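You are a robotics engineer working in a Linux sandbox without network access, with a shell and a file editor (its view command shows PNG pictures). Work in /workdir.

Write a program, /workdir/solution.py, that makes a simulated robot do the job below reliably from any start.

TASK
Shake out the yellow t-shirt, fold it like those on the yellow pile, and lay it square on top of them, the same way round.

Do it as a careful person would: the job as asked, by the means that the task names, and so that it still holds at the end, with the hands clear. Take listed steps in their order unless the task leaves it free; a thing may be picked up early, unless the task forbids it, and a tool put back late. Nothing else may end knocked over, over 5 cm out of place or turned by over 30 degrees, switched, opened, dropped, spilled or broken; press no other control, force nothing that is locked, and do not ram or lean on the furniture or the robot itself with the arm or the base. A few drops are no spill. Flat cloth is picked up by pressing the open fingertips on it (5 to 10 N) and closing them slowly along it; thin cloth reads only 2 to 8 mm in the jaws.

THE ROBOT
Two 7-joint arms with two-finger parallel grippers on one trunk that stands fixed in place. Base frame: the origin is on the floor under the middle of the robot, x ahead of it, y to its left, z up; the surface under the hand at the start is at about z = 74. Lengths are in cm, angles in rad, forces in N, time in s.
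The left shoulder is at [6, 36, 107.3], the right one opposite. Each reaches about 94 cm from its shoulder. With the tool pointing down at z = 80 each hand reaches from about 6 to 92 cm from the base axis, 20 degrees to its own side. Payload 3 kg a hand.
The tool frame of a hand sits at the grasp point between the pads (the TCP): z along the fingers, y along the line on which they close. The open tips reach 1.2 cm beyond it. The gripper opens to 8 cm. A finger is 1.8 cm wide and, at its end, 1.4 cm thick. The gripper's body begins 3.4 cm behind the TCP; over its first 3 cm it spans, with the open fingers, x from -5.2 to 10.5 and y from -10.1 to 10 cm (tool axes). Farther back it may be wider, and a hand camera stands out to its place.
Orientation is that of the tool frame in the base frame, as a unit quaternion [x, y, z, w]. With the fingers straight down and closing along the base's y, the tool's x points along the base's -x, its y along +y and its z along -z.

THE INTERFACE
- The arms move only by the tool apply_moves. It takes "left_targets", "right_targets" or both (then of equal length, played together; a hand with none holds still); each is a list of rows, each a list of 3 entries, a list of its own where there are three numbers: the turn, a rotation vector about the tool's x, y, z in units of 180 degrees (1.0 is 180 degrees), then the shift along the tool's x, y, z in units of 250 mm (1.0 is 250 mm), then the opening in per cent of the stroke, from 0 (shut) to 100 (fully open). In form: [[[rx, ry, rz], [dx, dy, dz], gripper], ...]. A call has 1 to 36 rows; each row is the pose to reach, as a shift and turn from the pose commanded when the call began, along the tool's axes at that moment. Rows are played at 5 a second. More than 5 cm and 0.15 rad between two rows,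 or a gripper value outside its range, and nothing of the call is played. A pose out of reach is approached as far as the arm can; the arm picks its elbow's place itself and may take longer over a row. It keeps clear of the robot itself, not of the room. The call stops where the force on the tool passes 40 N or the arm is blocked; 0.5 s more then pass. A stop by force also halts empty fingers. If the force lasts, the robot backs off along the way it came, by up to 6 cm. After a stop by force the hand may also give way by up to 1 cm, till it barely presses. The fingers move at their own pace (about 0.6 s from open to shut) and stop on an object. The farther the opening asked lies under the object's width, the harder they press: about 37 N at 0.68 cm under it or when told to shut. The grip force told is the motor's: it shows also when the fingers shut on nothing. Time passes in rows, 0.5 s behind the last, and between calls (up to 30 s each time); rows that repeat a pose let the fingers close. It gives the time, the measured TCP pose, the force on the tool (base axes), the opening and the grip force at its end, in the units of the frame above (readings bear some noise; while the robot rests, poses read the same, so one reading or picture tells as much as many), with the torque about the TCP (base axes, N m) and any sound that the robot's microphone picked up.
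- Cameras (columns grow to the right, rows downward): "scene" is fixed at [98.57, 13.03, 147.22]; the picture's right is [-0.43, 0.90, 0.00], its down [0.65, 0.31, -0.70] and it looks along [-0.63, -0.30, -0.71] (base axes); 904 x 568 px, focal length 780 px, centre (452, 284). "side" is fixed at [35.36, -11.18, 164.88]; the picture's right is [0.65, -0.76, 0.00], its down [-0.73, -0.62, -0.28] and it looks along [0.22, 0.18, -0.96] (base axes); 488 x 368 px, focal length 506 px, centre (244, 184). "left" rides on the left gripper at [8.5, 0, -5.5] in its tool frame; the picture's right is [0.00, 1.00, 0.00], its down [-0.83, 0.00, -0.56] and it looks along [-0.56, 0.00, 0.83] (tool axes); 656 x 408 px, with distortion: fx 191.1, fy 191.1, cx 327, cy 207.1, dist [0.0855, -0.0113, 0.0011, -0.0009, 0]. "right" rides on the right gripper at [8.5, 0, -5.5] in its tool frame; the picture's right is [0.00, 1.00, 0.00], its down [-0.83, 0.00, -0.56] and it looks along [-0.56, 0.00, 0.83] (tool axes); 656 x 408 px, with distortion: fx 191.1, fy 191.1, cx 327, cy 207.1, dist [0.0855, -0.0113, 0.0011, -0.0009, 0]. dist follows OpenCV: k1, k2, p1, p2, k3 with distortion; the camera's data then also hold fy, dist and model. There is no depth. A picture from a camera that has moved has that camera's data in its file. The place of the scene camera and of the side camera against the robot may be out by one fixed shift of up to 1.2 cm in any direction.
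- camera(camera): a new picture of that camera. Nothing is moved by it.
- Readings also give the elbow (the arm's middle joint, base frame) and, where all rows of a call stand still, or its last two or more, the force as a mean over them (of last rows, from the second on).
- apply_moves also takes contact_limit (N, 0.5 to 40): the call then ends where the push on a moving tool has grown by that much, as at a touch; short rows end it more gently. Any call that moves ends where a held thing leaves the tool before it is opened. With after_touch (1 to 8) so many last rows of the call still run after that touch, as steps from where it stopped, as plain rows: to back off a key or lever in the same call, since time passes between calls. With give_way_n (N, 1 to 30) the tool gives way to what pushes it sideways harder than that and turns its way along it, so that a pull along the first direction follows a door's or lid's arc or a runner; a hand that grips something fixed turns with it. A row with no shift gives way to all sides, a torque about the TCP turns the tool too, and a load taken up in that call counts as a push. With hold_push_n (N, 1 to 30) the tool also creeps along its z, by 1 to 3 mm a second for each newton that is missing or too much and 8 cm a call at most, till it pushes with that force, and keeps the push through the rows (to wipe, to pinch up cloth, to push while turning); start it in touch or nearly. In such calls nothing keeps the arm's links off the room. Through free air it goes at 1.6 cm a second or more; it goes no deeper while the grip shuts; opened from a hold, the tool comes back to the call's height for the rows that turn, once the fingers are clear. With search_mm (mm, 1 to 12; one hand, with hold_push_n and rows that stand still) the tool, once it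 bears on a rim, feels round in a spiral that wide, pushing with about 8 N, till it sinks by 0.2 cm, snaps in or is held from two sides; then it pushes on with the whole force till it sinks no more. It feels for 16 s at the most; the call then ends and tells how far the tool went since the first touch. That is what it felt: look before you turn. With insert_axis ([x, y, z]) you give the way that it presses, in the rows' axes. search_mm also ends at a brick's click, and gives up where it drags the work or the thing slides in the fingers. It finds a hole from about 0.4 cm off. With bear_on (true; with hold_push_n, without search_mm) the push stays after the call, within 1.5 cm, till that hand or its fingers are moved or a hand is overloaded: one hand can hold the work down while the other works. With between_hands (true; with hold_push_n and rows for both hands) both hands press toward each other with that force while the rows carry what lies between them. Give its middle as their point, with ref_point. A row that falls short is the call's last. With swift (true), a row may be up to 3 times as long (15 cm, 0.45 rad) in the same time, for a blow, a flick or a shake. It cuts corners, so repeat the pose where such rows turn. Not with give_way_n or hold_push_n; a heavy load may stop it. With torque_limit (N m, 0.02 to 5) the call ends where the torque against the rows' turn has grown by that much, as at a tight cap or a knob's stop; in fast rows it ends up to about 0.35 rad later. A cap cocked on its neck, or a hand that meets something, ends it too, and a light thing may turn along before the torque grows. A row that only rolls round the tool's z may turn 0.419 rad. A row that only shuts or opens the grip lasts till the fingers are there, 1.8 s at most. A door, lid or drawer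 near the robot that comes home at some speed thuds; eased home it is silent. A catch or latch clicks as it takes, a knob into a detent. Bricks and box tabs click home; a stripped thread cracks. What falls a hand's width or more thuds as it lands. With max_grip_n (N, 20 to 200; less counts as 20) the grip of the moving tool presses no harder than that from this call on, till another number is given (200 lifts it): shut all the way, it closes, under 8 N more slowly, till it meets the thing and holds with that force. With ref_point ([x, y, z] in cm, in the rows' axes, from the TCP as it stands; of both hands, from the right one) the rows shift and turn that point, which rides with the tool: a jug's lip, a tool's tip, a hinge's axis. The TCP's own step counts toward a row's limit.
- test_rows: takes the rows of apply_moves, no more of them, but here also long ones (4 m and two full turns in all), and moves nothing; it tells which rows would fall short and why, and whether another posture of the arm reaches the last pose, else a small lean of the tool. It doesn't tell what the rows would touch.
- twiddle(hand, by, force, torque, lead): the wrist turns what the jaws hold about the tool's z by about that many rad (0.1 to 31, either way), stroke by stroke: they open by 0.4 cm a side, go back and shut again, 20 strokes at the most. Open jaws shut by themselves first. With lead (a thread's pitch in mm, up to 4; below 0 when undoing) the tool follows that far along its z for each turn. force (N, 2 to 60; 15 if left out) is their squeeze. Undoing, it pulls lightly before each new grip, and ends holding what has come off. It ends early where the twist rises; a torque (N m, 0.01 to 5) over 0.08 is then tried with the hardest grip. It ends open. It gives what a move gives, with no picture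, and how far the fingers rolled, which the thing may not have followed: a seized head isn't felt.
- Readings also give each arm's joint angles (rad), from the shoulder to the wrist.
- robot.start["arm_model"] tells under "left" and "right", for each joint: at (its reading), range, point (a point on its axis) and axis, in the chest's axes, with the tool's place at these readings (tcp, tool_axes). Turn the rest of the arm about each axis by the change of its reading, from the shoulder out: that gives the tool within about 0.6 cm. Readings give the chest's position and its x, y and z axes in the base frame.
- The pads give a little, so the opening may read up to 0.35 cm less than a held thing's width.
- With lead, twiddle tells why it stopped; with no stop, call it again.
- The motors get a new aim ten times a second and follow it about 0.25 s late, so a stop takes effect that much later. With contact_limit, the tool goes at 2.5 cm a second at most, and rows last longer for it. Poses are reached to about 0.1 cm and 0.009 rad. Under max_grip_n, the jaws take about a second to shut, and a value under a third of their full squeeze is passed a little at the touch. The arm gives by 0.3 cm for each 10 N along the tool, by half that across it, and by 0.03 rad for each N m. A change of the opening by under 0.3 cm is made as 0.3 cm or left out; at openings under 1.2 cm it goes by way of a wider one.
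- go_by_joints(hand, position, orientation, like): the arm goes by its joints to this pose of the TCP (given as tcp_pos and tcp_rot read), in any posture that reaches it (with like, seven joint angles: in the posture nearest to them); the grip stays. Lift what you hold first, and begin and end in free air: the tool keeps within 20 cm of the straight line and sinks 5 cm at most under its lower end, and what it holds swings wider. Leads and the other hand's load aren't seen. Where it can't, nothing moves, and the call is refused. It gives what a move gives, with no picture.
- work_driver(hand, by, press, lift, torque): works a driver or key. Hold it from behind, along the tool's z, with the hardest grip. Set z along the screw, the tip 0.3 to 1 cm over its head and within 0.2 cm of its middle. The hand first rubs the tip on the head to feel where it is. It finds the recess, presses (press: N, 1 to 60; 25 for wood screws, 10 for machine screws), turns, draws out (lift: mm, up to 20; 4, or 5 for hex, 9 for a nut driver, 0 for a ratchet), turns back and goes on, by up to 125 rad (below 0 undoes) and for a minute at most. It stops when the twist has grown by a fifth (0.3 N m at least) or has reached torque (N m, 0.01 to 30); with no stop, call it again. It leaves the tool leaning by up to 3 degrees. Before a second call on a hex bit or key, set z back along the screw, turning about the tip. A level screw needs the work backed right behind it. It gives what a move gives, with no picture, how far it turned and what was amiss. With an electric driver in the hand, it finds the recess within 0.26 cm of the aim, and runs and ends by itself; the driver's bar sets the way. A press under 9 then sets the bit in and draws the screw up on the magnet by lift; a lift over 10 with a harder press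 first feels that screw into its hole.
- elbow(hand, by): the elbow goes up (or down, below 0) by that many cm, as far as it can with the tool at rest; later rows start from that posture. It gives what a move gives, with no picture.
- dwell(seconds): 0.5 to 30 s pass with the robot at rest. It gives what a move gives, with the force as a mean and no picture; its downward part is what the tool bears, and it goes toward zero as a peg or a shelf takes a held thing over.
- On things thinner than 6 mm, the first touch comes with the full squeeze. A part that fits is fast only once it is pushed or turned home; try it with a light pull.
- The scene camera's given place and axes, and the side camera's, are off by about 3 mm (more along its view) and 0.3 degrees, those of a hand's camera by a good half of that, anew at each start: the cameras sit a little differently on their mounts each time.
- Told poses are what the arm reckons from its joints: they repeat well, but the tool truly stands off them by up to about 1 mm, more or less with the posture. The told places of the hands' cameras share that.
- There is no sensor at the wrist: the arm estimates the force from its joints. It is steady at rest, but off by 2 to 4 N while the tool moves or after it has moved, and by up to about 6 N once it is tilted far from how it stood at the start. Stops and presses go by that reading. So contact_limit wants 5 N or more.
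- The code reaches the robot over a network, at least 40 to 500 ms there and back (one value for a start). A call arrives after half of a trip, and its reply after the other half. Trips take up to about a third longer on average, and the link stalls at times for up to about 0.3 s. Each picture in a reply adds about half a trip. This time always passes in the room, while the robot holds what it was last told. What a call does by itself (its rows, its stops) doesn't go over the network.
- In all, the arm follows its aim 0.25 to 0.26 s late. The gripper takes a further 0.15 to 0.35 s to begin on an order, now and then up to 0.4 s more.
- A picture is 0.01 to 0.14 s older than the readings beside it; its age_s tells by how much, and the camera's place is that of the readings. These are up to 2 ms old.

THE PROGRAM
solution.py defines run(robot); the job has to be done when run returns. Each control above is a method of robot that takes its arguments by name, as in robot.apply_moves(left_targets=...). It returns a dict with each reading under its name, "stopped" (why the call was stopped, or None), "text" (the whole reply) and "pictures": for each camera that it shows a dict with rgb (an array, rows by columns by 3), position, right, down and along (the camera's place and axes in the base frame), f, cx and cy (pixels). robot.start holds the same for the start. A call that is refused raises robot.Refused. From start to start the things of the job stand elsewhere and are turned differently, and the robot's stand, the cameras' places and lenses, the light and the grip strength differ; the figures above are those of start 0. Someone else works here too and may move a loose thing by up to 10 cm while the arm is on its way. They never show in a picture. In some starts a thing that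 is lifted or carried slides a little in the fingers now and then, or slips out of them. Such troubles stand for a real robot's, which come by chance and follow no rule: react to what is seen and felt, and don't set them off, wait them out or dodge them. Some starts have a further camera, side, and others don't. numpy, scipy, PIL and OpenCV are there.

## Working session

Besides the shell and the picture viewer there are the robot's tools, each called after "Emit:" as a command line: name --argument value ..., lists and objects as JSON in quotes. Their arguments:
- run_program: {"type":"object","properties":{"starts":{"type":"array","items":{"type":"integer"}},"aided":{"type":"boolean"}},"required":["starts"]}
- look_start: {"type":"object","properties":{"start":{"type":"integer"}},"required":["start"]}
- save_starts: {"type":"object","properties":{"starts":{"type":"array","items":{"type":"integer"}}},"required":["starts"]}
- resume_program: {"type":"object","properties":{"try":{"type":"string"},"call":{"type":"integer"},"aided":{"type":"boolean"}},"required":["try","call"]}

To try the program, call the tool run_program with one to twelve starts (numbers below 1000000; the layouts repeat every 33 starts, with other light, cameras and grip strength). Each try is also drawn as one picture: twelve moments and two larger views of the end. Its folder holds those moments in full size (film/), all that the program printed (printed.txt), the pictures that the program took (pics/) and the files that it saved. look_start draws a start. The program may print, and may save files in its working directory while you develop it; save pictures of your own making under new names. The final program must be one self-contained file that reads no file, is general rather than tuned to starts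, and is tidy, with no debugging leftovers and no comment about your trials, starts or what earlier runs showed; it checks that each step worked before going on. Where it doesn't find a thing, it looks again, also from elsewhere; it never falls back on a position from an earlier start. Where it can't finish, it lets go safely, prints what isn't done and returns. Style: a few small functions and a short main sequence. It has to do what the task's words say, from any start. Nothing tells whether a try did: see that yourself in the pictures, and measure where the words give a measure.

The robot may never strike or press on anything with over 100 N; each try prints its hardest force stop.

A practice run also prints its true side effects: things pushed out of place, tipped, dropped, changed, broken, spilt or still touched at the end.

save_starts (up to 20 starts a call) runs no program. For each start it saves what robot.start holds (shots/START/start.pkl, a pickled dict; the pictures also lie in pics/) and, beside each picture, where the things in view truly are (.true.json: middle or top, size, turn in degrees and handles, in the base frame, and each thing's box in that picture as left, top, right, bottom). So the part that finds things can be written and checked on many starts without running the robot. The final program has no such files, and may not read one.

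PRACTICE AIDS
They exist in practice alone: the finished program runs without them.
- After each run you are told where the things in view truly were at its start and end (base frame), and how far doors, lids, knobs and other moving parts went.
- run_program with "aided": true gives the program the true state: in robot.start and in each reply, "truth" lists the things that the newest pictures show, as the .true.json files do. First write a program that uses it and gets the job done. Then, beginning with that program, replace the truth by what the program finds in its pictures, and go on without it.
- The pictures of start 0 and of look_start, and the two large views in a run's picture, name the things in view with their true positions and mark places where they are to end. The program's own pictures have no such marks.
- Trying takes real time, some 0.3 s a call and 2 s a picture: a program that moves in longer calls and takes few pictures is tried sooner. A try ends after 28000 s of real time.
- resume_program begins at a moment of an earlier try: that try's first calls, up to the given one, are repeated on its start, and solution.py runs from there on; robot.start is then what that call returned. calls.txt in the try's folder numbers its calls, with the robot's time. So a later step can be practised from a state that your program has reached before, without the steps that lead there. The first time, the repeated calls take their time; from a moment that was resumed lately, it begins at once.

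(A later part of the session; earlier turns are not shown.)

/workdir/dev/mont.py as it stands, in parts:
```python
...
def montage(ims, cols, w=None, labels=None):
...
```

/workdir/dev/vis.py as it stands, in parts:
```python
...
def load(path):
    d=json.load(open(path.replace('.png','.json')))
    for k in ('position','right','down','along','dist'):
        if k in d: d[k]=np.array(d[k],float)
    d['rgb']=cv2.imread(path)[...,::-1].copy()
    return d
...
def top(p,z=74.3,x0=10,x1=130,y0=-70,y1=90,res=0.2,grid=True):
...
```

```bash
cd /workdir; grep '^\[' runs/005_start0/printed.txt | cut -c1-260 | head -18; grep '^\[' runs/005_start6/printed.txt | cut -c1-200 | head -16; grep truth runs/005_start6/printed.txt | head -2 | cut -c150-; ls runs/005_start0/pics runs/005_start6/pics | grep png | tr '\n' ' '
```

```text
[1] t=1.4 wall=1 None r:[44.98, -36.35, 111.98] F[2.9, 1.6, -0.1] o7.99 []
[2] t=4.4 wall=8 None l:[67.34, -0.64, 75.79] F[0.5, -0.5, 2.7] o4.37 []
[3] t=13.0 wall=59 None l:[67.37, -0.73, 75.67] F[0.8, -0.8, 7.0] o0.67 []
[4] t=14.9 wall=71 stopped in row 4 (left hand): the held thing left the tool; the commanded pose is now the measured one l:[67.21, -0.54, 89.73] F[0.2, 0.2, 1.3] o0.0 []
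[5] t=18.7 wall=79 stopped in row 6 (left hand): the force on the tool passed its limit at 40 N (the readings are from after the stop) (hand on the other arm); the commanded pose is now the measured one l:[56.1, -4.49, 102.25] F[3.2, 0.2, 1.9] o0.0 r:[50.61, -
[6] look right wall=81
[7] t=20.9 wall=82 stopped in row 2 (right hand): the force on the tool passed its limit at 40 N (the readings are from after the stop); the commanded pose is now the measured one r:[50.59, -21.86, 105.46] F[0.5, -1.3, -0.1] o7.2 []
[8] t=25.0 wall=85 None r:[50.17, -21.97, 104.03] F[1.7, -1.0, -0.1] o0.0 []
[9] t=29.6 wall=89 None l:[79.08, 28.6, 117.79] F[0.9, -0.6, 2.2] o0.0 r:[78.96, -20.7, 118.04] F[2.6, -0.5, 1.8] o0.0 []
[10] look side wall=90
[11] t=34.4 wall=93 None l:[40.92, 28.65, 77.86] F[0.8, -0.3, 1.2] o0.0 r:[41.09, -20.73, 77.92] F[1.3, 0.3, 1.3] o0.0 []
[12] t=38.8 wall=96 None l:[58.28, 11.95, 113.16] F[0.6, -1.1, 2.6] o4.81 []
[13] look left wall=98
[14] t=43.1 wall=112 None l:[56.55, 0.11, 76.7] F[-1.8, 3.4, 22.3] o4.36 []
[15] t=46.9 wall=147 stopped in row 8 (left hand): the held thing left the tool; the commanded pose is now the measured one l:[56.48, 0.17, 77.25] F[-0.3, 1.3, 4.7] o1.3 []
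[16] t=48.9 wall=163 None l:[56.29, -0.13, 94.86] F[-0.2, 0.2, 1.9] o0.41 r:[45.95, -20.78, 94.99] F[0.9, -1.5, -0.7] o0.0 []
[17] t=52.4 wall=182 None l:[61.1, 20.28, 129.82] F[1.1, 0.6, 0.3] o0.41 r:[60.91, -12.75, 130.01] F[1.3, -0.6, 0.4] o0.0 []
[18] look side wall=187
[1] t=1.4 wall=1 None r:[44.99, -31.28, 112.01] F[0.8, 1.9, -0.4] o8.0 []
[2] t=4.4 wall=7 None l:[69.42, 1.14, 75.77] F[-1.6, -0.5, -0.7] o4.46 []
[3] t=12.8 wall=59 None l:[69.56, 0.89, 75.49] F[-0.1, -0.9, 6.3] o0.25 []
[4] t=17.4 wall=87 None l:[45.83, -13.32, 123.43] F[0.2, -0.6, -1.2] o0.25 []
[5] t=19.6 wall=97 None l:[45.87, -6.1, 114.14] F[-1.7, -1.6, 5.6] o0.25 r:[46.64, -21.22, 107.34] F[2.3, 2.8, -6.4] o8.0 []
[6] look right wall=99
[7] t=21.1 wall=105 None r:[46.17, -20.18, 104.33] F[0.4, 1.0, 1.1] o7.41 []
[8] t=26.1 wall=123 None r:[45.83, -20.14, 102.58] F[0.5, 1.6, 1.3] o0.0 []
[9] t=30.7 wall=145 None l:[73.83, 33.26, 118.15] F[0.3, 1.0, -2.8] o0.25 r:[74.01, -15.88, 117.98] F[0.5, 0.4, -0.6] o0.0 []
[10] look side wall=146
[11] t=34.4 wall=167 None l:[35.59, 33.74, 78.37] F[0.6, 1.1, 0.2] o0.25 r:[35.99, -15.82, 77.99] F[0.2, 0.3, 0.4] o0.0 []
[12] t=39.4 wall=179 None l:[53.17, 16.84, 113.46] F[-0.3, 1.7, -1.3] o4.77 []
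[13] look left wall=181
[14] t=42.8 wall=190 None l:[66.39, 31.97, 76.38] F[-0.3, 0.8, 3.7] o4.19 []
[15] t=45.0 wall=208 stopped in row 6 (left hand): the held thing left the tool; the commanded pose is now the measured one l:[66.54, 31.98, 76.48] F[0.4, -0.1, 3.2] o2.79 []
[16] t=47.4 wall=216 None l:[66.67, 31.18, 94.75] F[0.1, 0.5, 0.1] o0.0 r:[40.97, -15.87, 95.02] F[-0.4, 1.0, -1.0] o0.0 []
 'own_corners': [[43.8, -11.8, 74.1], [43.3, -13.4, 74.1], [42.0, -3.9, 89.5], [44.8, -4.6, 88.0]], 'lies_open': 0.15, 'neck': [45.8, -6.0, 114.4]}
'own_corners': [[67.5, 30.8, 74.1], [66.4, 29.8, 74.2], [70.2, 38.4, 94.0], [73.4, 35.5, 92.2]], 'lies_open': 0.14, 'neck': [73.8, 33.4, 118.4]}
000_left.png 000_right.png 000_scene.png 000_side.png 008_right.png 013_side.png 018_left.png 025_side.png 026_scene.png 028_side.png 029_scene.png 033_left.png 035_side.png 000_left.png 000_right.png 000_scene.png 000_side.png 008_right.png 013_side.png 017_left.png 025_side.png 026_scene.png 028_side.png 029_scene.png 034_left.png 035_side.png 
```

```bash
cd /workdir; cat > dev/tops.py <<'EOF'
import sys; sys.path.insert(0,'/workdir/dev')
from vis import *; from mont import montage
import os
out,cols=sys.argv[1],int(sys.argv[2])
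x0,x1,y0,y1,res=[float(v) for v in os.environ.get('BOX','15,105,-45,55,0.2').split(',')]
fs=sys.argv[3:]
ims=[top(load(f),z=74.3,x0=x0,x1=x1,y0=y0,y1=y1,res=res) for f in fs]
cv2.imwrite(out,montage(ims,cols,labels=['/'.join(f.split('/')[-3::2]) for f in fs]))
EOF
python3 dev/tops.py viz/a.png 3 runs/005_start{6,11,28}/pics/01[5-9]_left.png runs/005_start{0,11,28}/pics/03?_left.png; grep '^\[' runs/005_start11/printed.txt | cut -c1-200 | head -16;  grep '^\[' runs/005_start28/printed.txt | cut -c1-200 | head -16 | tail -14
```

```text
[1] t=1.4 wall=1 None r:[44.94, -31.34, 111.98] F[0.0, -0.1, 0.4] o8.0 []
[2] t=4.3 wall=9 None l:[66.78, -2.92, 75.79] F[-0.1, -0.7, 1.3] o4.4 []
[3] t=12.9 wall=66 None l:[66.91, -3.02, 75.65] F[-1.0, -1.2, 7.1] o0.67 []
[4] t=16.7 wall=90 None l:[42.35, -12.86, 127.6] F[-0.3, 0.4, -0.7] o0.18 []
[5] t=19.9 wall=101 None l:[42.34, -12.45, 126.84] F[0.0, -0.6, -1.5] o0.18 r:[44.65, -28.09, 110.6] F[0.7, 0.6, 0.9] o8.0 []
[6] look right wall=104
[7] t=22.0 wall=110 None r:[44.67, -26.18, 106.65] F[-0.3, 0.3, 0.9] o7.01 []
[8] t=25.6 wall=122 None r:[44.58, -26.19, 104.78] F[0.6, 0.4, -1.0] o0.0 []
[9] t=30.6 wall=144 None l:[68.88, 33.24, 117.91] F[0.2, -1.2, -0.7] o0.18 r:[68.92, -15.73, 118.06] F[0.5, 1.1, 0.6] o0.0 []
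[10] look side wall=145
[11] t=36.6 wall=175 None l:[30.88, 33.09, 78.0] F[-0.2, -0.2, 0.2] o0.18 r:[30.95, -15.67, 78.03] F[0.7, -0.4, 0.1] o0.0 []
[12] t=40.3 wall=183 None l:[30.99, 33.14, 82.52] F[0.6, -0.9, 0.0] o4.83 []
[13] look left wall=185
[14] t=43.4 wall=193 None l:[54.04, 22.45, 76.0] F[-0.6, -1.2, 5.3] o4.34 []
[15] t=47.4 wall=219 None l:[54.06, 22.55, 75.95] F[-0.6, 1.9, 7.4] o0.29 []
[16] t=49.7 wall=233 None l:[53.85, 22.59, 94.75] F[0.0, -0.2, 0.4] o0.29 r:[36.04, -15.7, 95.07] F[-0.3, -0.2, -0.7] o0.0 []
[3] t=13.1 wall=64 None l:[69.32, -1.97, 75.71] F[0.8, -1.9, 7.0] o0.57 []
[4] t=17.6 wall=91 None l:[46.23, -13.3, 123.84] F[1.8, -1.4, 0.8] o0.2 []
[5] t=19.1 wall=97 stopped in row 4 (right hand): the force on the tool passed its limit at 40 N (the readings are from after the stop); the commanded pose is now the measured one l:[46.18, -7.16, 115
[6] look right wall=101
[7] t=21.0 wall=106 None r:[46.17, -21.44, 106.62] F[0.3, -0.8, 0.5] o7.5 []
[8] t=24.7 wall=119 None r:[46.13, -21.42, 106.05] F[0.7, 0.1, -0.3] o4.39 []
[9] t=29.4 wall=138 None l:[73.92, 33.35, 118.22] F[0.5, -0.8, -1.2] o0.2 r:[73.92, -15.57, 118.04] F[1.0, -1.4, 1.2] o0.0 []
[10] look side wall=140
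[11] t=33.5 wall=159 None l:[36.14, 33.27, 78.1] F[2.1, 0.0, 0.9] o0.2 r:[35.9, -15.93, 78.03] F[1.0, -1.4, 0.3] o0.0 []
[12] t=37.7 wall=169 None l:[53.28, 16.69, 113.44] F[-0.8, 0.4, 0.7] o4.78 []
[13] look left wall=171
[14] t=41.4 wall=181 None l:[56.31, 28.78, 76.41] F[1.0, -1.1, 12.3] o4.42 []
[15] t=51.1 wall=251 None l:[56.28, 28.86, 76.41] F[0.0, 0.1, 6.5] o0.83 []
[16] t=52.9 wall=264 None l:[55.98, 28.74, 94.7] F[1.6, -1.7, -1.3] o0.78 r:[40.97, -15.86, 95.02] F[-0.7, -0.6, -0.6] o0.0 []
```

View /workdir/viz/a.png

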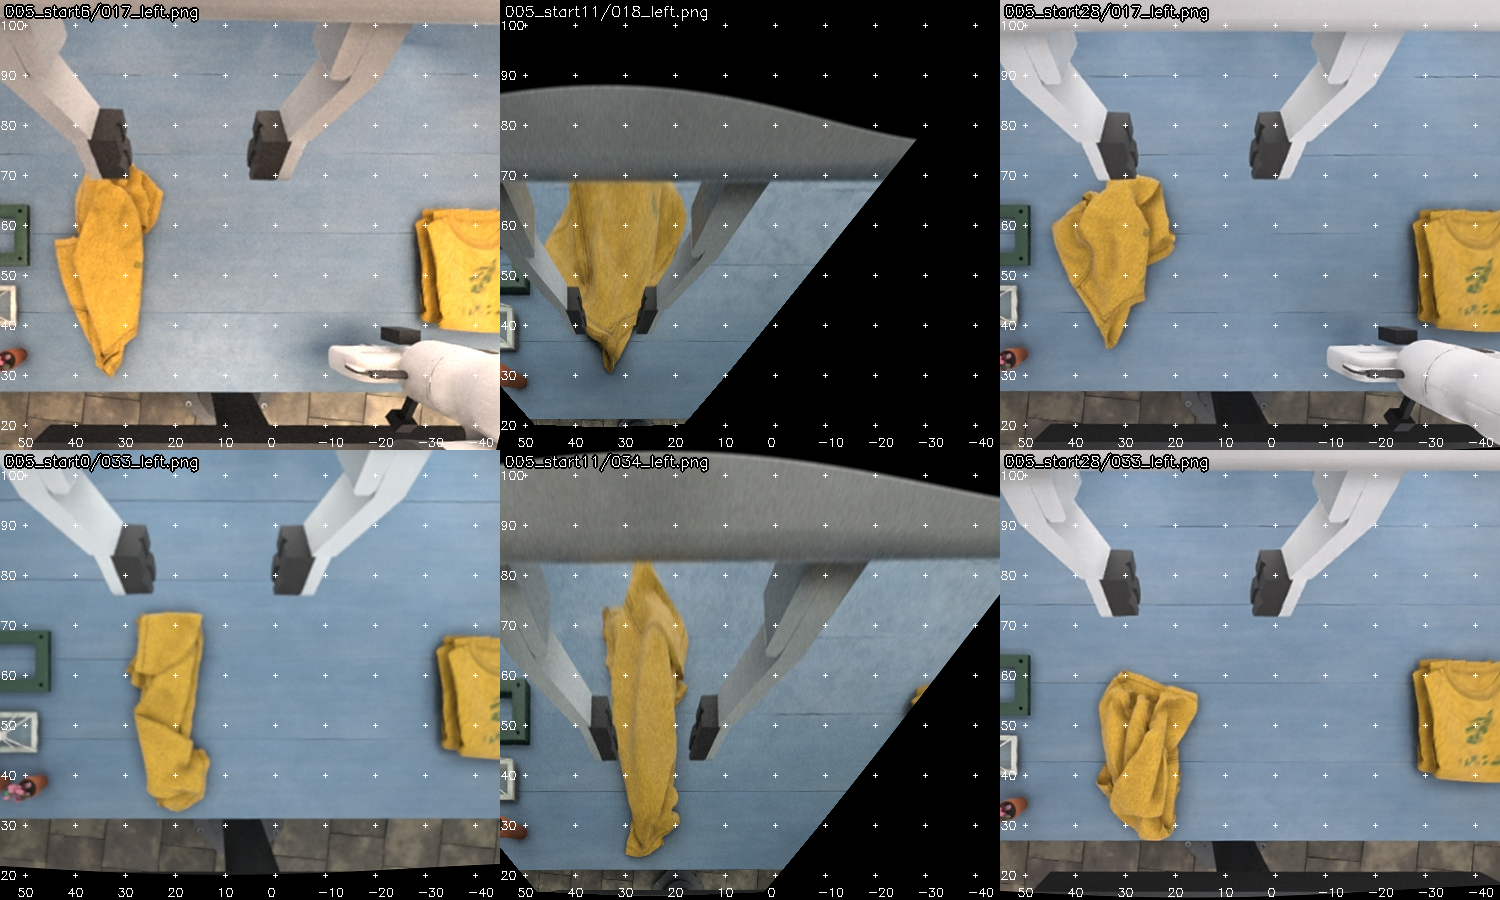

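```bash
cd /workdir; cat > dev/p_core.py <<'EOF'
import cv2
import numpy as np
from scipy import ndimage, optimize
from scipy.spatial.transform import Rotation as Rot

# Lengths are in cm and angles in rad, in the base frame.
HANDS = ("left", "right")
SIDE = {"left": 1.0, "right": -1.0}
OTHER = {"left": "right", "right": "left"}
SHOULDER = {hand: np.array([6.0, 36.0 * SIDE[hand], 107.3]) for hand in HANDS}
UPPER_ARM, FOREARM, WRIST_OFFSET, TOOL_LENGTH = 32.7, 39.3, 8.8, 20.7
WRIST_RANGE = (25.0, 70.0)          # usable distances of the wrist from the shoulder
TIP = 1.2                           # the fingertips end this far beyond the TCP
TABLE = 74.0
FINGERS_DOWN = Rot.from_quat([0, 1, 0, 0])
X, Y, Z, YAW, LEAN, GRIP = 0, 1, 2, 3, slice(4, 6), 6    # a hand's pose is one such vector


class Setback(Exception):
    """A step did not work; the shirt has to be looked at anew."""


def unit(v):
    v = np.asarray(v, float)
    return v / max(np.linalg.norm(v), 1e-9)


def heading(angle):
    return np.array([np.cos(angle), np.sin(angle)])


def angle_of(v):
    return float(np.arctan2(v[1], v[0]))


def across(v):
    return np.array([-v[1], v[0]])


def wrap(angle):
    return (angle + np.pi) % (2 * np.pi) - np.pi


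# ---------------------------------------------------------------- the arms

def rotation(pose):
    """Fingers down, turned by the yaw, then swung toward the horizontal lean vector."""
    lean_x, lean_y = pose[LEAN]
    return Rot.from_rotvec([lean_y, -lean_x, 0]) * Rot.from_euler("z", pose[YAW]) * FINGERS_DOWN


def finger_axis(lean):
    tilt = np.hypot(*lean)
    return np.array([*(np.sinc(tilt / np.pi) * np.asarray(lean)), -np.cos(tilt)])


def wrist_place(hand, pose):
    axis = finger_axis(pose[LEAN])
    flange = pose[:3] - TOOL_LENGTH * axis
    back = SHOULDER[hand] - flange
    return flange + WRIST_OFFSET * unit(back - (back @ axis) * axis)


def overreach(hand, pose):
    """How far the wrist would be beyond (+) or short of (-) its range."""
    distance = np.linalg.norm(wrist_place(hand, pose) - SHOULDER[hand])
    return distance - np.clip(distance, *WRIST_RANGE)


def within_reach(hand, pose):
    """The pose, leant along the arm's direction by as much as it takes to reach it."""
    pose = pose.copy()
    way = np.sign(overreach(hand, pose))
    step = 0.02 * way * unit(pose[:2] - SHOULDER[hand][:2])
    for _ in range(70):
        if way * overreach(hand, pose) <= 0:
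            break
        pose[LEAN] += step
    return pose


def arm_balls(hand, pose):
    """Centres and radii of balls that cover the arm, with its elbow up."""
    shoulder, wrist = SHOULDER[hand], wrist_place(hand, pose)
    span = min(np.linalg.norm(wrist - shoulder), UPPER_ARM + FOREARM - 0.1)
    out = unit(wrist - shoulder)
    along = (span ** 2 + UPPER_ARM ** 2 - FOREARM ** 2) / (2 * span)
    elbow = shoulder + along * out + np.sqrt(max(UPPER_ARM ** 2 - along ** 2, 0)) * unit([0, 0, 1] - out[2] * out)
    tool = [(0, 0, -1, 2), (0, -7, -7, 4), (0, 7, -7, 4), (0, 0, -7, 4.5), (8.5, 0, -5.5, 3),
            (0, 0, -13, 6.5), (0, 0, -20, 6), (0, 0, -25, 5)]
    tool = np.array(tool, float)
    centres = np.vstack([pose[:3] + rotation(pose).apply(tool[:, :3]), np.linspace(wrist, elbow, 6)])
    return centres, np.r_[tool[:, 3], np.full(6, 9.0)]


def clearance(poses):
    (a, ra), (b, rb) = (arm_balls(hand, poses[hand]) for hand in HANDS)
    return (np.linalg.norm(a[:, None] - b[None], axis=2) - ra[:, None] - rb[None]).min()


def yaw_room(hand, xy, yaw):
    """How far the last joint is from its stops."""
    turned = SIDE[hand] * (yaw - angle_of(xy - SHOULDER[hand][:2]))
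    return min(turned + 3.6, 2.05 - turned)


def to(xy=None, z=None, yaw=None, lean=None, grip=None):
    """A way point; what is left out stays as it was."""
    parts = [(xy, 2), (z, 1), (yaw, 1), (lean, 2), (grip, 1)]
    return np.concatenate([np.full(n, np.nan) if v is None else np.reshape(v, n) for v, n in parts]).astype(float)


class Arms:
    """Moves both hands through way points and keeps track of what they were told and hold."""

    def __init__(self, robot):
        self.robot, self.reply = robot, robot.start
        self.pose = {hand: np.r_[np.zeros(6), 100 * self.opening(hand) / 8].clip(0, 100) for hand in HANDS}
        self.holding = set()
        for hand in HANDS:
            self.pose[hand][YAW] = -0.8 * SIDE[hand] + angle_of(self.place(hand) - SHOULDER[hand])
            self.read_pose(hand)

    def place(self, hand):
        return np.array(self.reply[hand + "_tcp_pos"], float)

    def opening(self, hand):
        return self.reply[hand + "_opening"]

    def read_pose(self, hand):
        pose, turn = self.pose[hand], Rot.from_quat(self.reply[hand + "_tcp_rot"])
        axis = turn.apply([0, 0, 1.0])
        pose[:3], pose[LEAN] = self.place(hand), unit(axis[:2]) * np.arccos(np.clip(-axis[2], -1, 1))
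        pose[YAW] -= (rotation(pose).inv() * turn).as_rotvec()[2]

    def path(self, ways, step, turn):
        """Rows for all hands through their way points, each within the step and the turn."""
        rows, now = [], {hand: self.pose[hand] for hand in ways}
        last = dict(now)
        for i in range(max(map(len, ways.values()))):
            goal = {hand: np.where(np.isnan(way[i]), now[hand], way[i]) if i < len(way) else now[hand]
                    for hand, way in ways.items()}
            size = lambda a, b: max(max(np.linalg.norm((a[h] - b[h])[:3]) / step,
                                        (rotation(a[h]).inv() * rotation(b[h])).magnitude() / turn) for h in ways)
            count = int(np.ceil(max(size(now, goal), *[abs((goal[h] - now[h])[YAW]) / turn for h in ways], 1) - 1e-6))
            for k in range(1, count + 1):
                row = {h: within_reach(h, now[h] + (goal[h] - now[h]) * k / count) for h in ways}
                parts = int(np.ceil(max(size(last, row) / 1.02, 1)))
                rows += [{h: last[h] + (row[h] - last[h]) * j / parts for h in ways} for j in range(1, parts + 1)]
                last = row
            now = goal
        return rows

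    def play(self, rows, **options):
        targets = {}
        for hand in rows[0]:
            back = rotation(self.pose[hand]).inv()
            targets[hand + "_targets"] = [[((back * rotation(row[hand])).as_rotvec() / np.pi).tolist(),
                                           (back.apply((row[hand] - self.pose[hand])[:3]) / 25).tolist(),
                                           float(np.clip(row[hand][GRIP], 0, 100))] for row in rows]
        self.reply = self.robot.apply_moves(**targets, **options)
        for hand in rows[0]:
            self.pose[hand] = rows[-1][hand].copy()
            if self.reply["stopped"] or "hold_push_n" in options or self.miss(hand, rows[-1]) > 1.5:
                self.read_pose(hand)
        log_move(self, rows, options)  #DEV
        return self.reply["stopped"]

    def miss(self, hand, row):
        return np.linalg.norm(self.place(hand) - row[hand][:3])

    def move(self, ways, speed=24.0, **options):
        """Plays the way points at that many cm a second and checks that all went well."""
        if speed > 24:
            options["swift"] = True
        rows = self.path(ways, speed / 5, 0.42 if speed > 24 else 0.14)
        gap = min(clearance({**self.pose, **row}) for row in rows)
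        if gap < min(1.0, clearance(self.pose) - 0.5):
            raise Setback(f"the arms would come too close ({gap:.1f})")
        for first in range(0, len(rows), 36):
            stopped = self.play(rows[first:first + 36], **options)
            if stopped:
                raise Setback(stopped)
        for hand in ways:
            if self.miss(hand, rows[-1]) > 3:
                raise Setback(f"the {hand} hand fell short")
        for hand in self.holding:
            if self.opening(hand) < 0.05:
                raise Setback(f"the {hand} hand holds nothing")

    def picture(self, camera):
        reply = self.robot.camera(camera=camera)
        log_look(self, camera, reply)  #DEV
        return reply["pictures"][camera]


def grip_pose(hand, xy, jaws, z=TABLE, camera_to=None):
    """The pose for a pinch at xy with the jaws closing about along that direction, both tips level."""
    best = None
    for off in np.radians([0, 15, -15, 30, -30, 45, -45, 60, -60, 75, -75, 90]):
        for yaw in wrap(angle_of(jaws) - np.pi / 2 + off) + np.pi * np.arange(-2, 3):
            if yaw_room(hand, xy, yaw) < 0.2:
                continue
            for tilt in sorted(np.arange(-0.6, 0.33, 0.04), key=abs):
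                lean = tilt * heading(yaw)
                pose = np.r_[np.r_[xy, z] - TIP * finger_axis(lean), yaw, lean, 0]
                if overreach(hand, pose) == 0:
                    cost = 2 * abs(off) + 2 * abs(tilt) + 0.1 * abs(yaw)
                    if camera_to is not None:
                        cost += 0.5 * heading(yaw) @ camera_to
                    if best is None or cost < best[0]:
                        best = cost, pose
                    break
    if best is None:
        raise Setback(f"the {hand} hand cannot reach the cloth")
    return best[1]


def pinch(arms, poses, width=55, height=1.4, push=7):
    """Presses the open fingertips on the cloth and shuts them slowly."""
    above = {h: pose + [0, 0, 9, 0, 0, 0, width] for h, pose in poses.items()}
    arms.move({h: [pose] for h, pose in above.items()}, speed=50 if not arms.holding & set(poses) else 24)
    arms.move({h: [to(z=poses[h][Z] + height + 1.5), to(z=poses[h][Z] + height)] for h in poses})
    grips = [width] * 6 + list(np.linspace(width, 0, 6)[1:])
    stopped = arms.play([{h: np.r_[arms.pose[h][:GRIP], g] for h in poses} for g in grips], hold_push_n=push)
    if stopped:
        arms.play([{h: np.r_[arms.pose[h][:GRIP], 0] for h in poses}])
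    arms.holding |= set(poses)


def let_go(arms, hands, rise=8, width=45):
    arms.holding -= set(hands)
    arms.move({h: [to(grip=width), to(z=arms.pose[h][Z] + rise)] for h in hands})


# ---------------------------------------------------------------- seeing

CELL = 0.25                         # the table is mapped in cells of this size
MAP_ORIGIN, MAP_SHAPE = np.array([10.0, -80.0]), (460, 720)


def to_cell(xy):
    return np.round((np.asarray(xy) - MAP_ORIGIN) / CELL).astype(int)


def places(mask):
    return np.argwhere(mask) * CELL + MAP_ORIGIN


GRID = places(np.ones(MAP_SHAPE, bool)).reshape(*MAP_SHAPE, 2)


def project(picture, points):
    """Pixel columns and rows of points; far outside the picture for those out of view."""
    rays = points - picture["position"]
    depth = np.maximum(rays @ picture["along"], 1e-3)
    x, y = rays @ picture["right"] / depth, rays @ picture["down"] / depth
    r2 = x * x + y * y
    k1, k2, p1, p2, k3 = picture.get("dist", np.zeros(5))
    gain = 1 + k1 * r2 + k2 * r2 ** 2 + k3 * r2 ** 3
    x, y = x * gain + 2 * p1 * x * y + p2 * (r2 + 2 * x * x), y * gain + p1 * (r2 + 2 * y * y) + 2 * p2 * x * y
    u, v = picture["f"] * x + picture["cx"], picture.get("fy", picture["f"]) * y + picture["cy"]
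    return np.where(r2 < 4, u, -99).astype(np.float32), np.where(r2 < 4, v, -99).astype(np.float32)


def top_view(picture, z=TABLE + 0.3):
    """The picture as a map of the level plane at that height; black where nothing is seen."""
    u, v = project(picture, np.dstack([GRID, np.full(MAP_SHAPE, z)]))
    return cv2.remap(picture["rgb"], u, v, cv2.INTER_LINEAR).astype(np.float32)


def yellow(view):
    red, green, blue = np.moveaxis(view, -1, 0)
    return (red - blue > 0.3 * (red + blue) + 4) & (green > 0.55 * red) & (green < 0.95 * red)


def blobs(mask, least):
    """The connected parts of the mask with at least that area, holes filled, the largest first."""
    labels, count = ndimage.label(ndimage.binary_opening(mask, iterations=1))
    areas = np.bincount(labels.ravel())[1:] * CELL ** 2
    return [ndimage.binary_fill_holes(labels == i + 1) for i in np.argsort(-areas) if areas[i] >= least]


def tip_toward(points, direction, inset=2.0):
    """A spot just inside the cloth's farthest tip in that direction, and the way the tip points."""
    end = points[np.argmax(points @ direction)]
    near = points[np.linalg.norm(points - end, axis=1) < 4.5]
    axis = unit(end - near.mean(0))
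    return end - inset * axis, axis
EOF
cat > dev/p_log.py <<'EOF'
import time, pickle  #DEV
_T0 = time.time(); _LOG = open("log.txt", "w"); _N = [0]; _TRUTH = [None]; _ROBOT = [None]  #DEV
def log(*a):  #DEV
    print(*a, file=_LOG, flush=True)  #DEV
def _r(v): return np.round(np.asarray(v, float), 1).tolist()  #DEV
def log_move(arms, rows, options):  #DEV
    _N[0] += 1; r = arms.reply  #DEV
    log(f"[{_N[0]}] t={r['t']:.1f} w={time.time()-_T0:.0f} n={len(rows)}", *options, *[f"{h[0]}:{_r(r[h+'_tcp_pos'])} y{arms.pose[h][3]:.2f} L{np.hypot(*arms.pose[h][4:6]):.2f} F{_r(r[h+'_contact_force'])} o{r[h+'_opening']}" + (f" MISS {arms.miss(h, rows[-1]):.1f}" if arms.miss(h, rows[-1]) > 1.5 else "") for h in rows[0]], "STOP " + r["stopped"][:90] if r["stopped"] else "")  #DEV
    if not r["stopped"] and "hold_push_n" not in options and any(arms.miss(h, rows[-1]) > 1.5 for h in rows[0]): log(r["text"][-500:])  #DEV
def log_look(arms, camera, reply):  #DEV
    _N[0] += 1; s = ""  #DEV
    for t in reply.get("truth") or []:  #DEV
        if t["name"] == "yellow t-shirt":  #DEV
            _TRUTH[0] = t; s = f"own {t['own_corners']} neck {t['neck']} open {t['lies_open']} top {t['top_z']}" + str({k: v for k, v in t.items() if k not in ('own_corners', 'neck', 'lies_open', 'top_z', 'name', 'centre', 'corners', 'box')})  #DEV
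    p = reply["pictures"][camera]  #DEV
    cv2.imwrite(f"c{_N[0]:03d}_{camera}.png", p["rgb"][..., ::-1])  #DEV
    import json; json.dump({**{k: np.asarray(v).tolist() for k, v in p.items() if k != "rgb"}, "truth": _TRUTH[0] if s else None}, open(f"c{_N[0]:03d}_{camera}.json", "w"))  #DEV
    log(f"[{_N[0]}] look {camera}", s)  #DEV
EOF
cat > dev/e3.py <<'EOF'

class Site: pass

def watch_pose(xy, z=TABLE + 42, tilt=-0.2):
    return to(xy, z, 0.0, (tilt, 0), 100)

def park(site, hand):
    return to((42, (site.y if SIDE[hand] * site.y > 0 else 0) + SIDE[hand] * 48), 112, 0.0, (0, 0))

def cloth_in(site, picture, z=TABLE + 0.5):
    view = top_view(picture, z)
    zone = (GRID[..., Y] > site.pile[1] + 14) & (GRID[..., Y] < site.pile[1] + 86) & (GRID[..., X] > site.edge)
    return blobs(yellow(view) & zone, 30)[0]

def trail(arms, site, hand):
    """hang, lay the tail on the table, grab it with the other hand"""
    s, other = SIDE[hand], OTHER[hand]
    start, end = np.array([site.x, site.y - s * 14]), np.array([site.x, site.y + s * 28])
    arms.move({other: [park(site, other)], hand: [to(z=TABLE + 20)]})
    arms.move({hand: [to(start, TABLE + 66, 0.0, (0, 0)), to(), to(), to(z=TABLE + 58), to(end, TABLE + 20, lean=(0, 0))]})
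    arms.move({other: [watch_pose(start + [-4, -s * 4], TABLE + 34)]}, speed=50)
    points = places(cloth_in(site, arms.picture(other)))
    spot, axis = tip_toward(points, unit(start - end))
    length = np.linalg.norm(spot - end) + 0.5 * 20
    log("tail", spot, axis, "length", length)
    pinch(arms, {other: grip_pose(other, spot, across(axis), camera_to=axis)})
    return length

def pair(site, x, z, width, y=None):
    y = site.y if y is None else y
    return {h: to((x, y + SIDE[h] * width / 2), z, lean=(0, 0)) for h in HANDS}

def ways(*pairs):
    return {h: [p[h] for p in pairs] for h in HANDS}

def survey(arms, site):
    arms.move({h: [watch_pose((site.edge + 24, site.y + SIDE[h] * 18))] for h in HANDS}, speed=50)
    return [arms.picture(h) for h in HANDS]

def run(robot):
    arms = Arms(robot)
    site = Site()
    site.pile = [t for t in robot.start["truth"] if t["name"].startswith("folded")][0]["centre"]
    site.edge = site.pile[0] - 25
    site.y = np.clip(10, site.pile[1] + 42, site.pile[1] + 49)
    site.x = max(site.edge + 18, 46)
    try:
        pics = survey(arms, site)
        points = places(cloth_in(site, pics[0]) & cloth_in(site, pics[1]))
        spot, axis = tip_toward(points, unit([-0.6, 1]), 2.5)
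        hand = "left"
        pinch(arms, {hand: grip_pose(hand, spot, across(axis), camera_to=axis)})
        length = trail(arms, site, hand)
        if length < 50:
            let_go(arms, [hand]); hand = OTHER[hand]
            length = trail(arms, site, hand)
        w = min(length - 3, 56)
        far = min(site.edge + 44, 82)
        near = max(site.edge + 6, 36)
        arms.move(ways(pair(site, site.x, TABLE + 25, w - 6), pair(site, far, TABLE + 42, w), pair(site, far, TABLE + 42, w), pair(site, far, TABLE + 34, w), pair(site, near, TABLE + 8, w)))
        pics = [arms.picture(h) for h in ("side", "left", "right")]
        t = _TRUTH[0]
        own = np.array(t["own_corners"])
        hem_hand = min(HANDS, key=lambda h: np.linalg.norm(own[:2] - arms.place(h), axis=1).min())
        let_go(arms, [hem_hand])
        arms.move({hem_hand: [watch_pose((near + 14, site.y + SIDE[hem_hand] * 10))]}, speed=50)
        points = places(cloth_in(site, arms.picture(hem_hand)))
        spot, axis = tip_toward(points, np.array([1.0, 0]))
        log("third", hem_hand, spot, axis)
        pinch(arms, {hem_hand: grip_pose(hem_hand, spot, across(axis))})
        w = 48
        top = TABLE + 54
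        arms.move(ways(pair(site, site.x + 8, TABLE + 25, 42), {h: to(yaw=0.0) for h in HANDS}, pair(site, site.x + 12, top, w)))
        arms.picture("scene")
        arms.move(ways(*[pair(site, site.x + 12 + dx, top + dz, w) for dx, dz in [(0, 10), (0, 10), (0, -2), (0, -2)] * 2]), speed=65)
        arms.picture("scene")
        far = min(site.edge + 52, 84)
        arms.move(ways(pair(site, far, top - 6, w), pair(site, far, top - 6, w), pair(site, far, top - 14, w), pair(site, near + 6, TABLE + 2.5, w)))
        let_go(arms, HANDS)
        survey(arms, site)
    except Setback as e:
        log("SETBACK", e); print("SETBACK", e)
EOF
cat dev/p_core.py dev/p_log.py dev/e3.py > solution.py
cat > dev/fake.py <<'EOF'
"""A kinematic stand-in for the robot, to catch crashes and clearance/reach problems before a real try."""
import pickle, numpy as np, json, glob
from scipy.spatial.transform import Rotation as Rot
class Fake:
    class Refused(Exception): pass
    def __init__(s, n):
        s.start=pickle.load(open(f'/workdir/shots/{n}/start.pkl','rb'))
        th={}
        for f in glob.glob(f'/workdir/shots/{n}/pics/*.true.json'):
            for t in json.load(open(f))['things']: th[(t['name'],tuple(t['centre']))]=t
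        s.start['truth']=sorted(th.values(),key=lambda t:-t['centre'][2])
        s.r=dict(s.start)
    def apply_moves(s, **kw):
        r=dict(s.r); n=0
        for h in ('left','right'):
            rows=kw.get(h+'_targets')
            if rows is None: continue
            assert 1<=len(rows)<=36
            k=3 if kw.get('swift') else 1
            prev=(Rot.identity(),np.zeros(3))
            for rv,d,g in rows:
                q=Rot.from_rotvec(np.array(rv)*np.pi); d=np.array(d)*25
                assert np.linalg.norm(d-prev[1])<=5*k and (prev[0].inv()*q).magnitude()<=0.15*k and 0<=g<=100,(h,d-prev[1],(prev[0].inv()*q).magnitude())
                prev=(q,d)
            R=Rot.from_quat(r[h+'_tcp_rot'])
            r[h+'_tcp_pos']=(np.array(r[h+'_tcp_pos'])+R.apply(d)).tolist(); r[h+'_tcp_rot']=(R*q).as_quat().tolist()
            if 'hold_push_n' in kw: r[h+'_tcp_pos'][2]=75.4
            r[h+'_opening']=max(0.3,g*0.08); n=len(rows)
        r['t']+=n*0.2+0.8; r['stopped']=None
        s.r=r; return r
    def camera(s,camera): return {'pictures':{camera:s.start['pictures'][camera]},'truth':s.start['truth']}
EOF
mkdir -p /tmp/w && cd /tmp/w && python3 - <<'EOF'
import sys,runpy,time; sys.path.insert(0,'/workdir/dev')
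from fake import Fake
for n in (0,3,7,17,24):
    g=runpy.run_path('/workdir/solution.py'); t=time.time()
    g['run'](Fake(n)); print(n,time.time()-t, open('log.txt').read().splitlines()[-1][:150])
EOF
```

```text
0 0.44974255561828613 [32] look right own [[50.0, 5.3, 74.2], [56.3, -0.1, 74.5], [55.8, -5.8, 74.1], [52.8, 11.9, 74.1]] neck [67.3, -0.6, 74.9] open 0.18 top 82.8{}
3 0.3918778896331787 [32] look right own [[59.3, -6.0, 74.2], [64.9, -12.1, 74.5], [63.7, -17.6, 74.1], [62.8, 0.3, 74.1]] neck [75.8, -13.8, 74.9] open 0.18 top 82.8{}
7 0.5041506290435791 [41] look right own [[39.2, 29.3, 74.2], [46.8, 25.9, 74.5], [47.9, 20.3, 74.1], [39.9, 36.4, 74.1]] neck [57.4, 28.7, 74.9] open 0.18 top 82.8{}
17 0.5466630458831787 [41] look right own [[68.1, 17.8, 74.2], [72.2, 10.6, 74.5], [69.8, 5.4, 74.1], [72.9, 23.1, 74.1]] neck [82.4, 6.5, 74.9] open 0.18 top 82.8{}
24 0.47484707832336426 [41] look right own [[56.1, 20.5, 74.2], [64.1, 18.4, 74.5], [66.1, 13.0, 74.1], [55.7, 27.7, 74.1]] neck [74.2, 22.7, 74.9] open 0.18 top 82.8{}
```

Emit:
run_program --starts '[0,1,2,3,4,7,10,17,19,24,25,31]' --aided true

```text
start 0: the program ran to its end; ended at 101 s after 40 calls; force stops 0; side effects: none; picture: runs/006_start0/film.png
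truly, at the start (base frame, cm): yellow t-shirt middle [57.6, 2.6, 77.0], its own corners (two of the hem, then the upper outer ends) [[50.0, 5.3, 74.2], [56.3, -0.1, 74.5], [55.8, -5.8, 74.1], [52.8, 11.9, 74.1]], the middle of its top edge [67.3, -0.6, 74.9], 18% lying open; folded yellow t-shirt middle [56.0, -43.3, 77.1], turned -89.0 degrees; folded yellow t-shirt middle [56.8, -42.8, 75.0], turned -91.0 degrees; eaves frame middle [63.0, 54.0, 74.5], turned -90.0 degrees; potted nerve plant middle [39.0, 46.5, 77.3], turned -90.0 degrees; glasshouse roof middle [49.0, 54.0, 77.3], turned -90.0 degrees
truly, at the end (base frame, cm): yellow t-shirt middle [52.2, 5.4, 74.6], its own corners (two of the hem, then the upper outer ends) [[74.3, 22.0, 74.4], [74.2, -11.9, 74.2], [42.3, -20.8, 75.3], [45.4, 29.7, 74.7]], the middle of its top edge [50.2, 6.2, 74.6], 72% lying open

start 1: the program ran to its end; ended at 78 s after 40 calls; force stops 0; side effects: none; picture: runs/006_start1/film.png
truly, at the start (base frame, cm): yellow t-shirt middle [67.5, 12.6, 77.0], its own corners (two of the hem, then the upper outer ends) [[59.4, 12.2, 74.2], [67.3, 9.5, 74.5], [68.9, 4.0, 74.1], [59.5, 19.4, 74.1]], the middle of its top edge [77.6, 13.2, 74.9], 18% lying open; folded yellow t-shirt middle [56.0, -33.3, 77.1], turned -89.0 degrees; folded yellow t-shirt middle [56.8, -32.8, 75.0], turned -91.0 degrees
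truly, at the end (base frame, cm): yellow t-shirt middle [51.8, 11.1, 74.6], its own corners (two of the hem, then the upper outer ends) [[74.4, 27.4, 74.2], [72.4, -7.3, 74.2], [43.0, -14.5, 76.1], [44.1, 35.3, 74.1]], the middle of its top edge [52.5, 10.6, 74.6], 70% lying open

start 2: the program ran to its end; ended at 62 s after 28 calls; force stops 0; side effects: party tee is still touched; picture: runs/006_start2/film.png
truly, at the start (base frame, cm): yellow t-shirt middle [63.8, 0.1, 77.0], its own corners (two of the hem, then the upper outer ends) [[55.9, -1.2, 74.2], [64.0, -3.0, 74.5], [66.3, -8.2, 74.1], [55.1, 5.9, 74.1]], the middle of its top edge [73.8, 2.0, 74.9], 17% lying open; potted nerve plant middle [39.0, 46.5, 77.3], turned -90.0 degrees; folded yellow t-shirt middle [56.0, -43.3, 77.1], turned -89.0 degrees; glasshouse roof middle [49.0, 54.0, 77.3], turned -90.0 degrees; folded yellow t-shirt middle [56.8, -42.8, 75.0], turned -91.0 degrees; eaves frame middle [63.0, 54.0, 74.5], turned -90.0 degrees; potted moss middle [39.0, 54.0, 76.5], turned -90.0 degrees
truly, at the end (base frame, cm): yellow t-shirt middle [42.3, 11.4, 76.0], its own corners (two of the hem, then the upper outer ends) [[41.6, 12.0, 74.2], [35.3, -17.1, 74.5], [49.7, 14.1, 74.1], [55.4, 27.4, 74.3]], the middle of its top edge [37.5, 29.1, 81.3], 35% lying open; potted nerve plant middle [39.0, 46.5, 77.3], turned -90.0 degrees; potted moss middle [39.0, 54.0, 76.5], turned -90.0 degrees; glasshouse roof middle [49.0, 54.0, 77.3], turned -90.0 degrees; eaves frame middle [63.0, 54.0, 74.5], turned -90.0 degrees
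SETBACK the arms would come too close (-2.9)

start 3: the program ran to its end; ended at 87 s after 40 calls; force stops 0; side effects: none; picture: runs/006_start3/film.png
truly, at the start (base frame, cm): yellow t-shirt middle [66.5, -9.5, 77.0], its own corners (two of the hem, then the upper outer ends) [[59.3, -6.0, 74.2], [64.9, -12.1, 74.5], [63.7, -17.6, 74.1], [62.8, 0.3, 74.1]], the middle of its top edge [75.8, -13.8, 74.9], 18% lying open; potted nerve plant middle [44.0, 41.5, 77.3], turned -90.0 degrees; folded yellow t-shirt middle [61.0, -48.3, 77.1], turned -89.0 degrees; folded yellow t-shirt middle [61.9, -47.8, 75.0], turned -91.0 degrees; glasshouse roof middle [54.0, 49.0, 77.3], turned -90.0 degrees; potted moss middle [44.0, 49.0, 76.5], turned -90.0 degrees; eaves frame middle [68.0, 49.0, 74.5], turned -90.0 degrees
truly, at the end (base frame, cm): yellow t-shirt middle [56.0, -0.9, 74.7], its own corners (two of the hem, then the upper outer ends) [[77.1, 16.3, 74.2], [78.0, -16.0, 74.2], [48.3, -26.6, 75.1], [51.7, 22.1, 74.9]], the middle of its top edge [56.1, -1.2, 74.6], 70% lying open

start 4: the program ran to its end; ended at 87 s after 41 calls; force stops 0; side effects: none; picture: runs/006_start4/film.png
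truly, at the start (base frame, cm): yellow t-shirt middle [59.9, 27.8, 77.0], its own corners (two of the hem, then the upper outer ends) [[51.9, 28.8, 74.2], [59.1, 24.8, 74.5], [59.8, 19.1, 74.1], [53.2, 35.9, 74.1]], the middle of its top edge [70.0, 26.7, 74.9], 17% lying open; potted nerve plant middle [34.0, 71.5, 77.3], turned -90.0 degrees; glasshouse roof middle [44.0, 79.0, 77.3], turned -90.0 degrees; potted moss middle [34.0, 79.0, 76.5], turned -90.0 degrees; folded yellow t-shirt middle [51.0, -18.3, 77.1], turned -89.0 degrees; eaves frame middle [58.0, 79.0, 74.5], turned -90.0 degrees; folded yellow t-shirt middle [51.8, -17.8, 75.0], turned -91.0 degrees
truly, at the end (base frame, cm): yellow t-shirt middle [51.1, 22.2, 74.6], its own corners (two of the hem, then the upper outer ends) [[73.1, 37.8, 75.2], [66.7, 6.4, 74.2], [42.9, -1.8, 76.5], [42.9, 48.8, 74.7]], the middle of its top edge [50.0, 22.3, 74.6], 69% lying open

start 7: the program ran to its end; ended at 81 s after 41 calls; force stops 0; side effects: none; picture: runs/006_start7/film.png
truly, at the start (base frame, cm): yellow t-shirt middle [47.3, 28.9, 77.0], its own corners (two of the hem, then the upper outer ends) [[39.2, 29.3, 74.2], [46.8, 25.9, 74.5], [47.9, 20.3, 74.1], [39.9, 36.4, 74.1]], the middle of its top edge [57.4, 28.7, 74.9], 18% lying open; folded yellow t-shirt middle [46.0, -13.3, 77.1], turned -89.0 degrees; folded yellow t-shirt middle [46.8, -12.8, 75.0], turned -91.0 degrees
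truly, at the end (base frame, cm): yellow t-shirt middle [48.6, 27.9, 74.8], its own corners (two of the hem, then the upper outer ends) [[69.1, 44.8, 74.7], [63.7, 12.1, 74.1], [42.2, 3.2, 74.7], [42.3, 53.6, 75.0]], the middle of its top edge [50.3, 27.9, 75.1], 63% lying open

start 10: the program ran to its end; ended at 85 s after 40 calls; force stops 0; side effects: none; picture: runs/006_start10/film.png
truly, at the start (base frame, cm): yellow t-shirt middle [53.3, -5.0, 77.0], its own corners (two of the hem, then the upper outer ends) [[46.1, -1.4, 74.2], [51.7, -7.6, 74.5], [50.5, -13.1, 74.1], [49.7, 4.9, 74.1]], the middle of its top edge [62.5, -9.4, 74.9], 18% lying open; folded yellow t-shirt middle [46.0, -43.3, 77.1], turned -89.0 degrees; folded yellow t-shirt middle [46.8, -42.8, 75.0], turned -91.0 degrees
truly, at the end (base frame, cm): yellow t-shirt middle [49.1, 4.5, 74.8], its own corners (two of the hem, then the upper outer ends) [[68.9, 21.8, 74.2], [65.7, -9.9, 74.2], [43.0, -20.0, 75.7], [43.9, 29.8, 74.8]], the middle of its top edge [50.2, 4.3, 74.6], 61% lying open

start 17: the program ran to its end; ended at 104 s after 41 calls; force stops 0; side effects: none; picture: runs/006_start17/film.png
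truly, at the start (base frame, cm): yellow t-shirt middle [74.4, 12.7, 77.0], its own corners (two of the hem, then the upper outer ends) [[68.1, 17.8, 74.2], [72.2, 10.6, 74.5], [69.8, 5.4, 74.1], [72.9, 23.1, 74.1]], the middle of its top edge [82.4, 6.5, 74.9], 18% lying open; potted nerve plant middle [59.0, 56.5, 77.3], turned -90.0 degrees; potted moss middle [59.0, 64.0, 76.5], turned -90.0 degrees; folded yellow t-shirt middle [76.0, -33.3, 77.1], turned -89.0 degrees; folded yellow t-shirt middle [76.8, -32.8, 75.0], turned -91.0 degrees; glasshouse roof middle [69.0, 64.0, 77.3], turned -90.0 degrees
truly, at the end (base frame, cm): yellow t-shirt middle [68.3, 8.2, 74.8], its own corners (two of the hem, then the upper outer ends) [[84.0, 23.0, 74.8], [81.6, -9.5, 75.4], [64.3, -14.1, 74.1], [61.9, 35.1, 74.6]], the middle of its top edge [71.4, 9.7, 75.0], 52% lying open

start 19: the program ran to its end; ended at 97 s after 40 calls; force stops 0; side effects: none; picture: runs/006_start19/film.png
truly, at the start (base frame, cm): yellow t-shirt middle [56.0, -7.3, 77.0], its own corners (two of the hem, then the upper outer ends) [[48.0, -6.4, 74.2], [55.2, -10.3, 74.5], [56.0, -16.0, 74.1], [49.2, 0.7, 74.1]], the middle of its top edge [66.1, -8.4, 74.9], 18% lying open; folded yellow t-shirt middle [51.0, -48.3, 77.1], turned -89.0 degrees; folded yellow t-shirt middle [51.8, -47.8, 75.0], turned -91.0 degrees; eaves frame middle [58.0, 49.0, 74.5], turned -90.0 degrees; glasshouse roof middle [44.0, 49.0, 77.3], turned -90.0 degrees
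truly, at the end (base frame, cm): yellow t-shirt middle [49.5, 2.7, 74.8], its own corners (two of the hem, then the upper outer ends) [[67.6, 21.9, 74.2], [69.2, -9.9, 74.2], [41.1, -24.2, 75.5], [43.3, 24.9, 74.3]], the middle of its top edge [50.9, 1.6, 74.6], 63% lying open

start 24: the program ran to its end; ended at 65 s after 29 calls; force stops 0; side effects: party tee is still touched; picture: runs/006_start24/film.png
truly, at the start (base frame, cm): yellow t-shirt middle [64.1, 21.4, 77.0], its own corners (two of the hem, then the upper outer ends) [[56.1, 20.5, 74.2], [64.1, 18.4, 74.5], [66.1, 13.0, 74.1], [55.7, 27.7, 74.1]], the middle of its top edge [74.2, 22.7, 74.9], 18% lying open; folded yellow t-shirt middle [61.0, -23.3, 77.1], turned -89.0 degrees; folded yellow t-shirt middle [61.8, -22.8, 75.0], turned -91.0 degrees; potted nerve plant middle [44.0, 66.5, 77.3], turned -90.0 degrees
truly, at the end (base frame, cm): yellow t-shirt middle [48.1, 24.3, 76.0], its own corners (two of the hem, then the upper outer ends) [[49.7, 22.3, 74.6], [41.6, -4.4, 75.4], [59.1, 27.0, 74.3], [61.3, 42.4, 74.1]], the middle of its top edge [41.9, 41.6, 81.1], 34% lying open; potted nerve plant middle [44.0, 66.5, 77.3], turned -90.0 degrees; potted moss middle [44.0, 74.0, 76.5], turned -90.0 degrees; glasshouse roof middle [54.0, 74.0, 77.3], turned -90.0 degrees; eaves frame middle [68.0, 74.0, 74.5], turned -90.0 degrees
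SETBACK the right hand cannot reach the cloth

start 25: the program ran to its end; ended at 90 s after 40 calls; force stops 0; side effects: none; picture: runs/006_start25/film.png
truly, at the start (base frame, cm): yellow t-shirt middle [66.0, -2.9, 77.0], its own corners (two of the hem, then the upper outer ends) [[58.6, 0.0, 74.2], [64.6, -5.6, 74.5], [63.8, -11.3, 74.1], [61.6, 6.6, 74.1]], the middle of its top edge [75.5, -6.6, 74.9], 18% lying open; potted nerve plant middle [49.0, 46.5, 77.3], turned -90.0 degrees; folded yellow t-shirt middle [66.0, -43.3, 77.1], turned -89.0 degrees; glasshouse roof middle [59.0, 54.0, 77.3], turned -90.0 degrees; potted moss middle [49.0, 54.0, 76.5], turned -90.0 degrees; folded yellow t-shirt middle [66.8, -42.8, 75.0], turned -91.0 degrees
truly, at the end (base frame, cm): yellow t-shirt middle [61.4, 4.9, 74.7], its own corners (two of the hem, then the upper outer ends) [[82.5, 21.4, 74.2], [75.1, -9.0, 74.2], [54.7, -19.4, 76.4], [54.2, 31.0, 74.1]], the middle of its top edge [60.6, 5.0, 74.6], 64% lying open

start 31: the program ran to its end; ended at 96 s after 40 calls; force stops 0; side effects: none; picture: runs/006_start31/film.png
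truly, at the start (base frame, cm): yellow t-shirt middle [64.6, 14.6, 77.0], its own corners (two of the hem, then the upper outer ends) [[57.0, 17.0, 74.2], [63.4, 11.8, 74.5], [63.0, 6.1, 74.1], [59.5, 23.8, 74.1]], the middle of its top edge [74.4, 11.7, 74.9], 18% lying open; folded yellow t-shirt middle [56.0, -23.3, 77.1], turned -89.0 degrees; folded yellow t-shirt middle [56.8, -22.8, 75.0], turned -91.0 degrees; potted nerve plant middle [39.0, 66.5, 77.3], turned -90.0 degrees
truly, at the end (base frame, cm): yellow t-shirt middle [52.5, 17.5, 74.6], its own corners (two of the hem, then the upper outer ends) [[75.4, 34.1, 74.2], [74.2, 0.5, 74.2], [45.4, -6.3, 75.3], [45.1, 43.3, 74.2]], the middle of its top edge [51.4, 17.8, 74.6], 72% lying open
```

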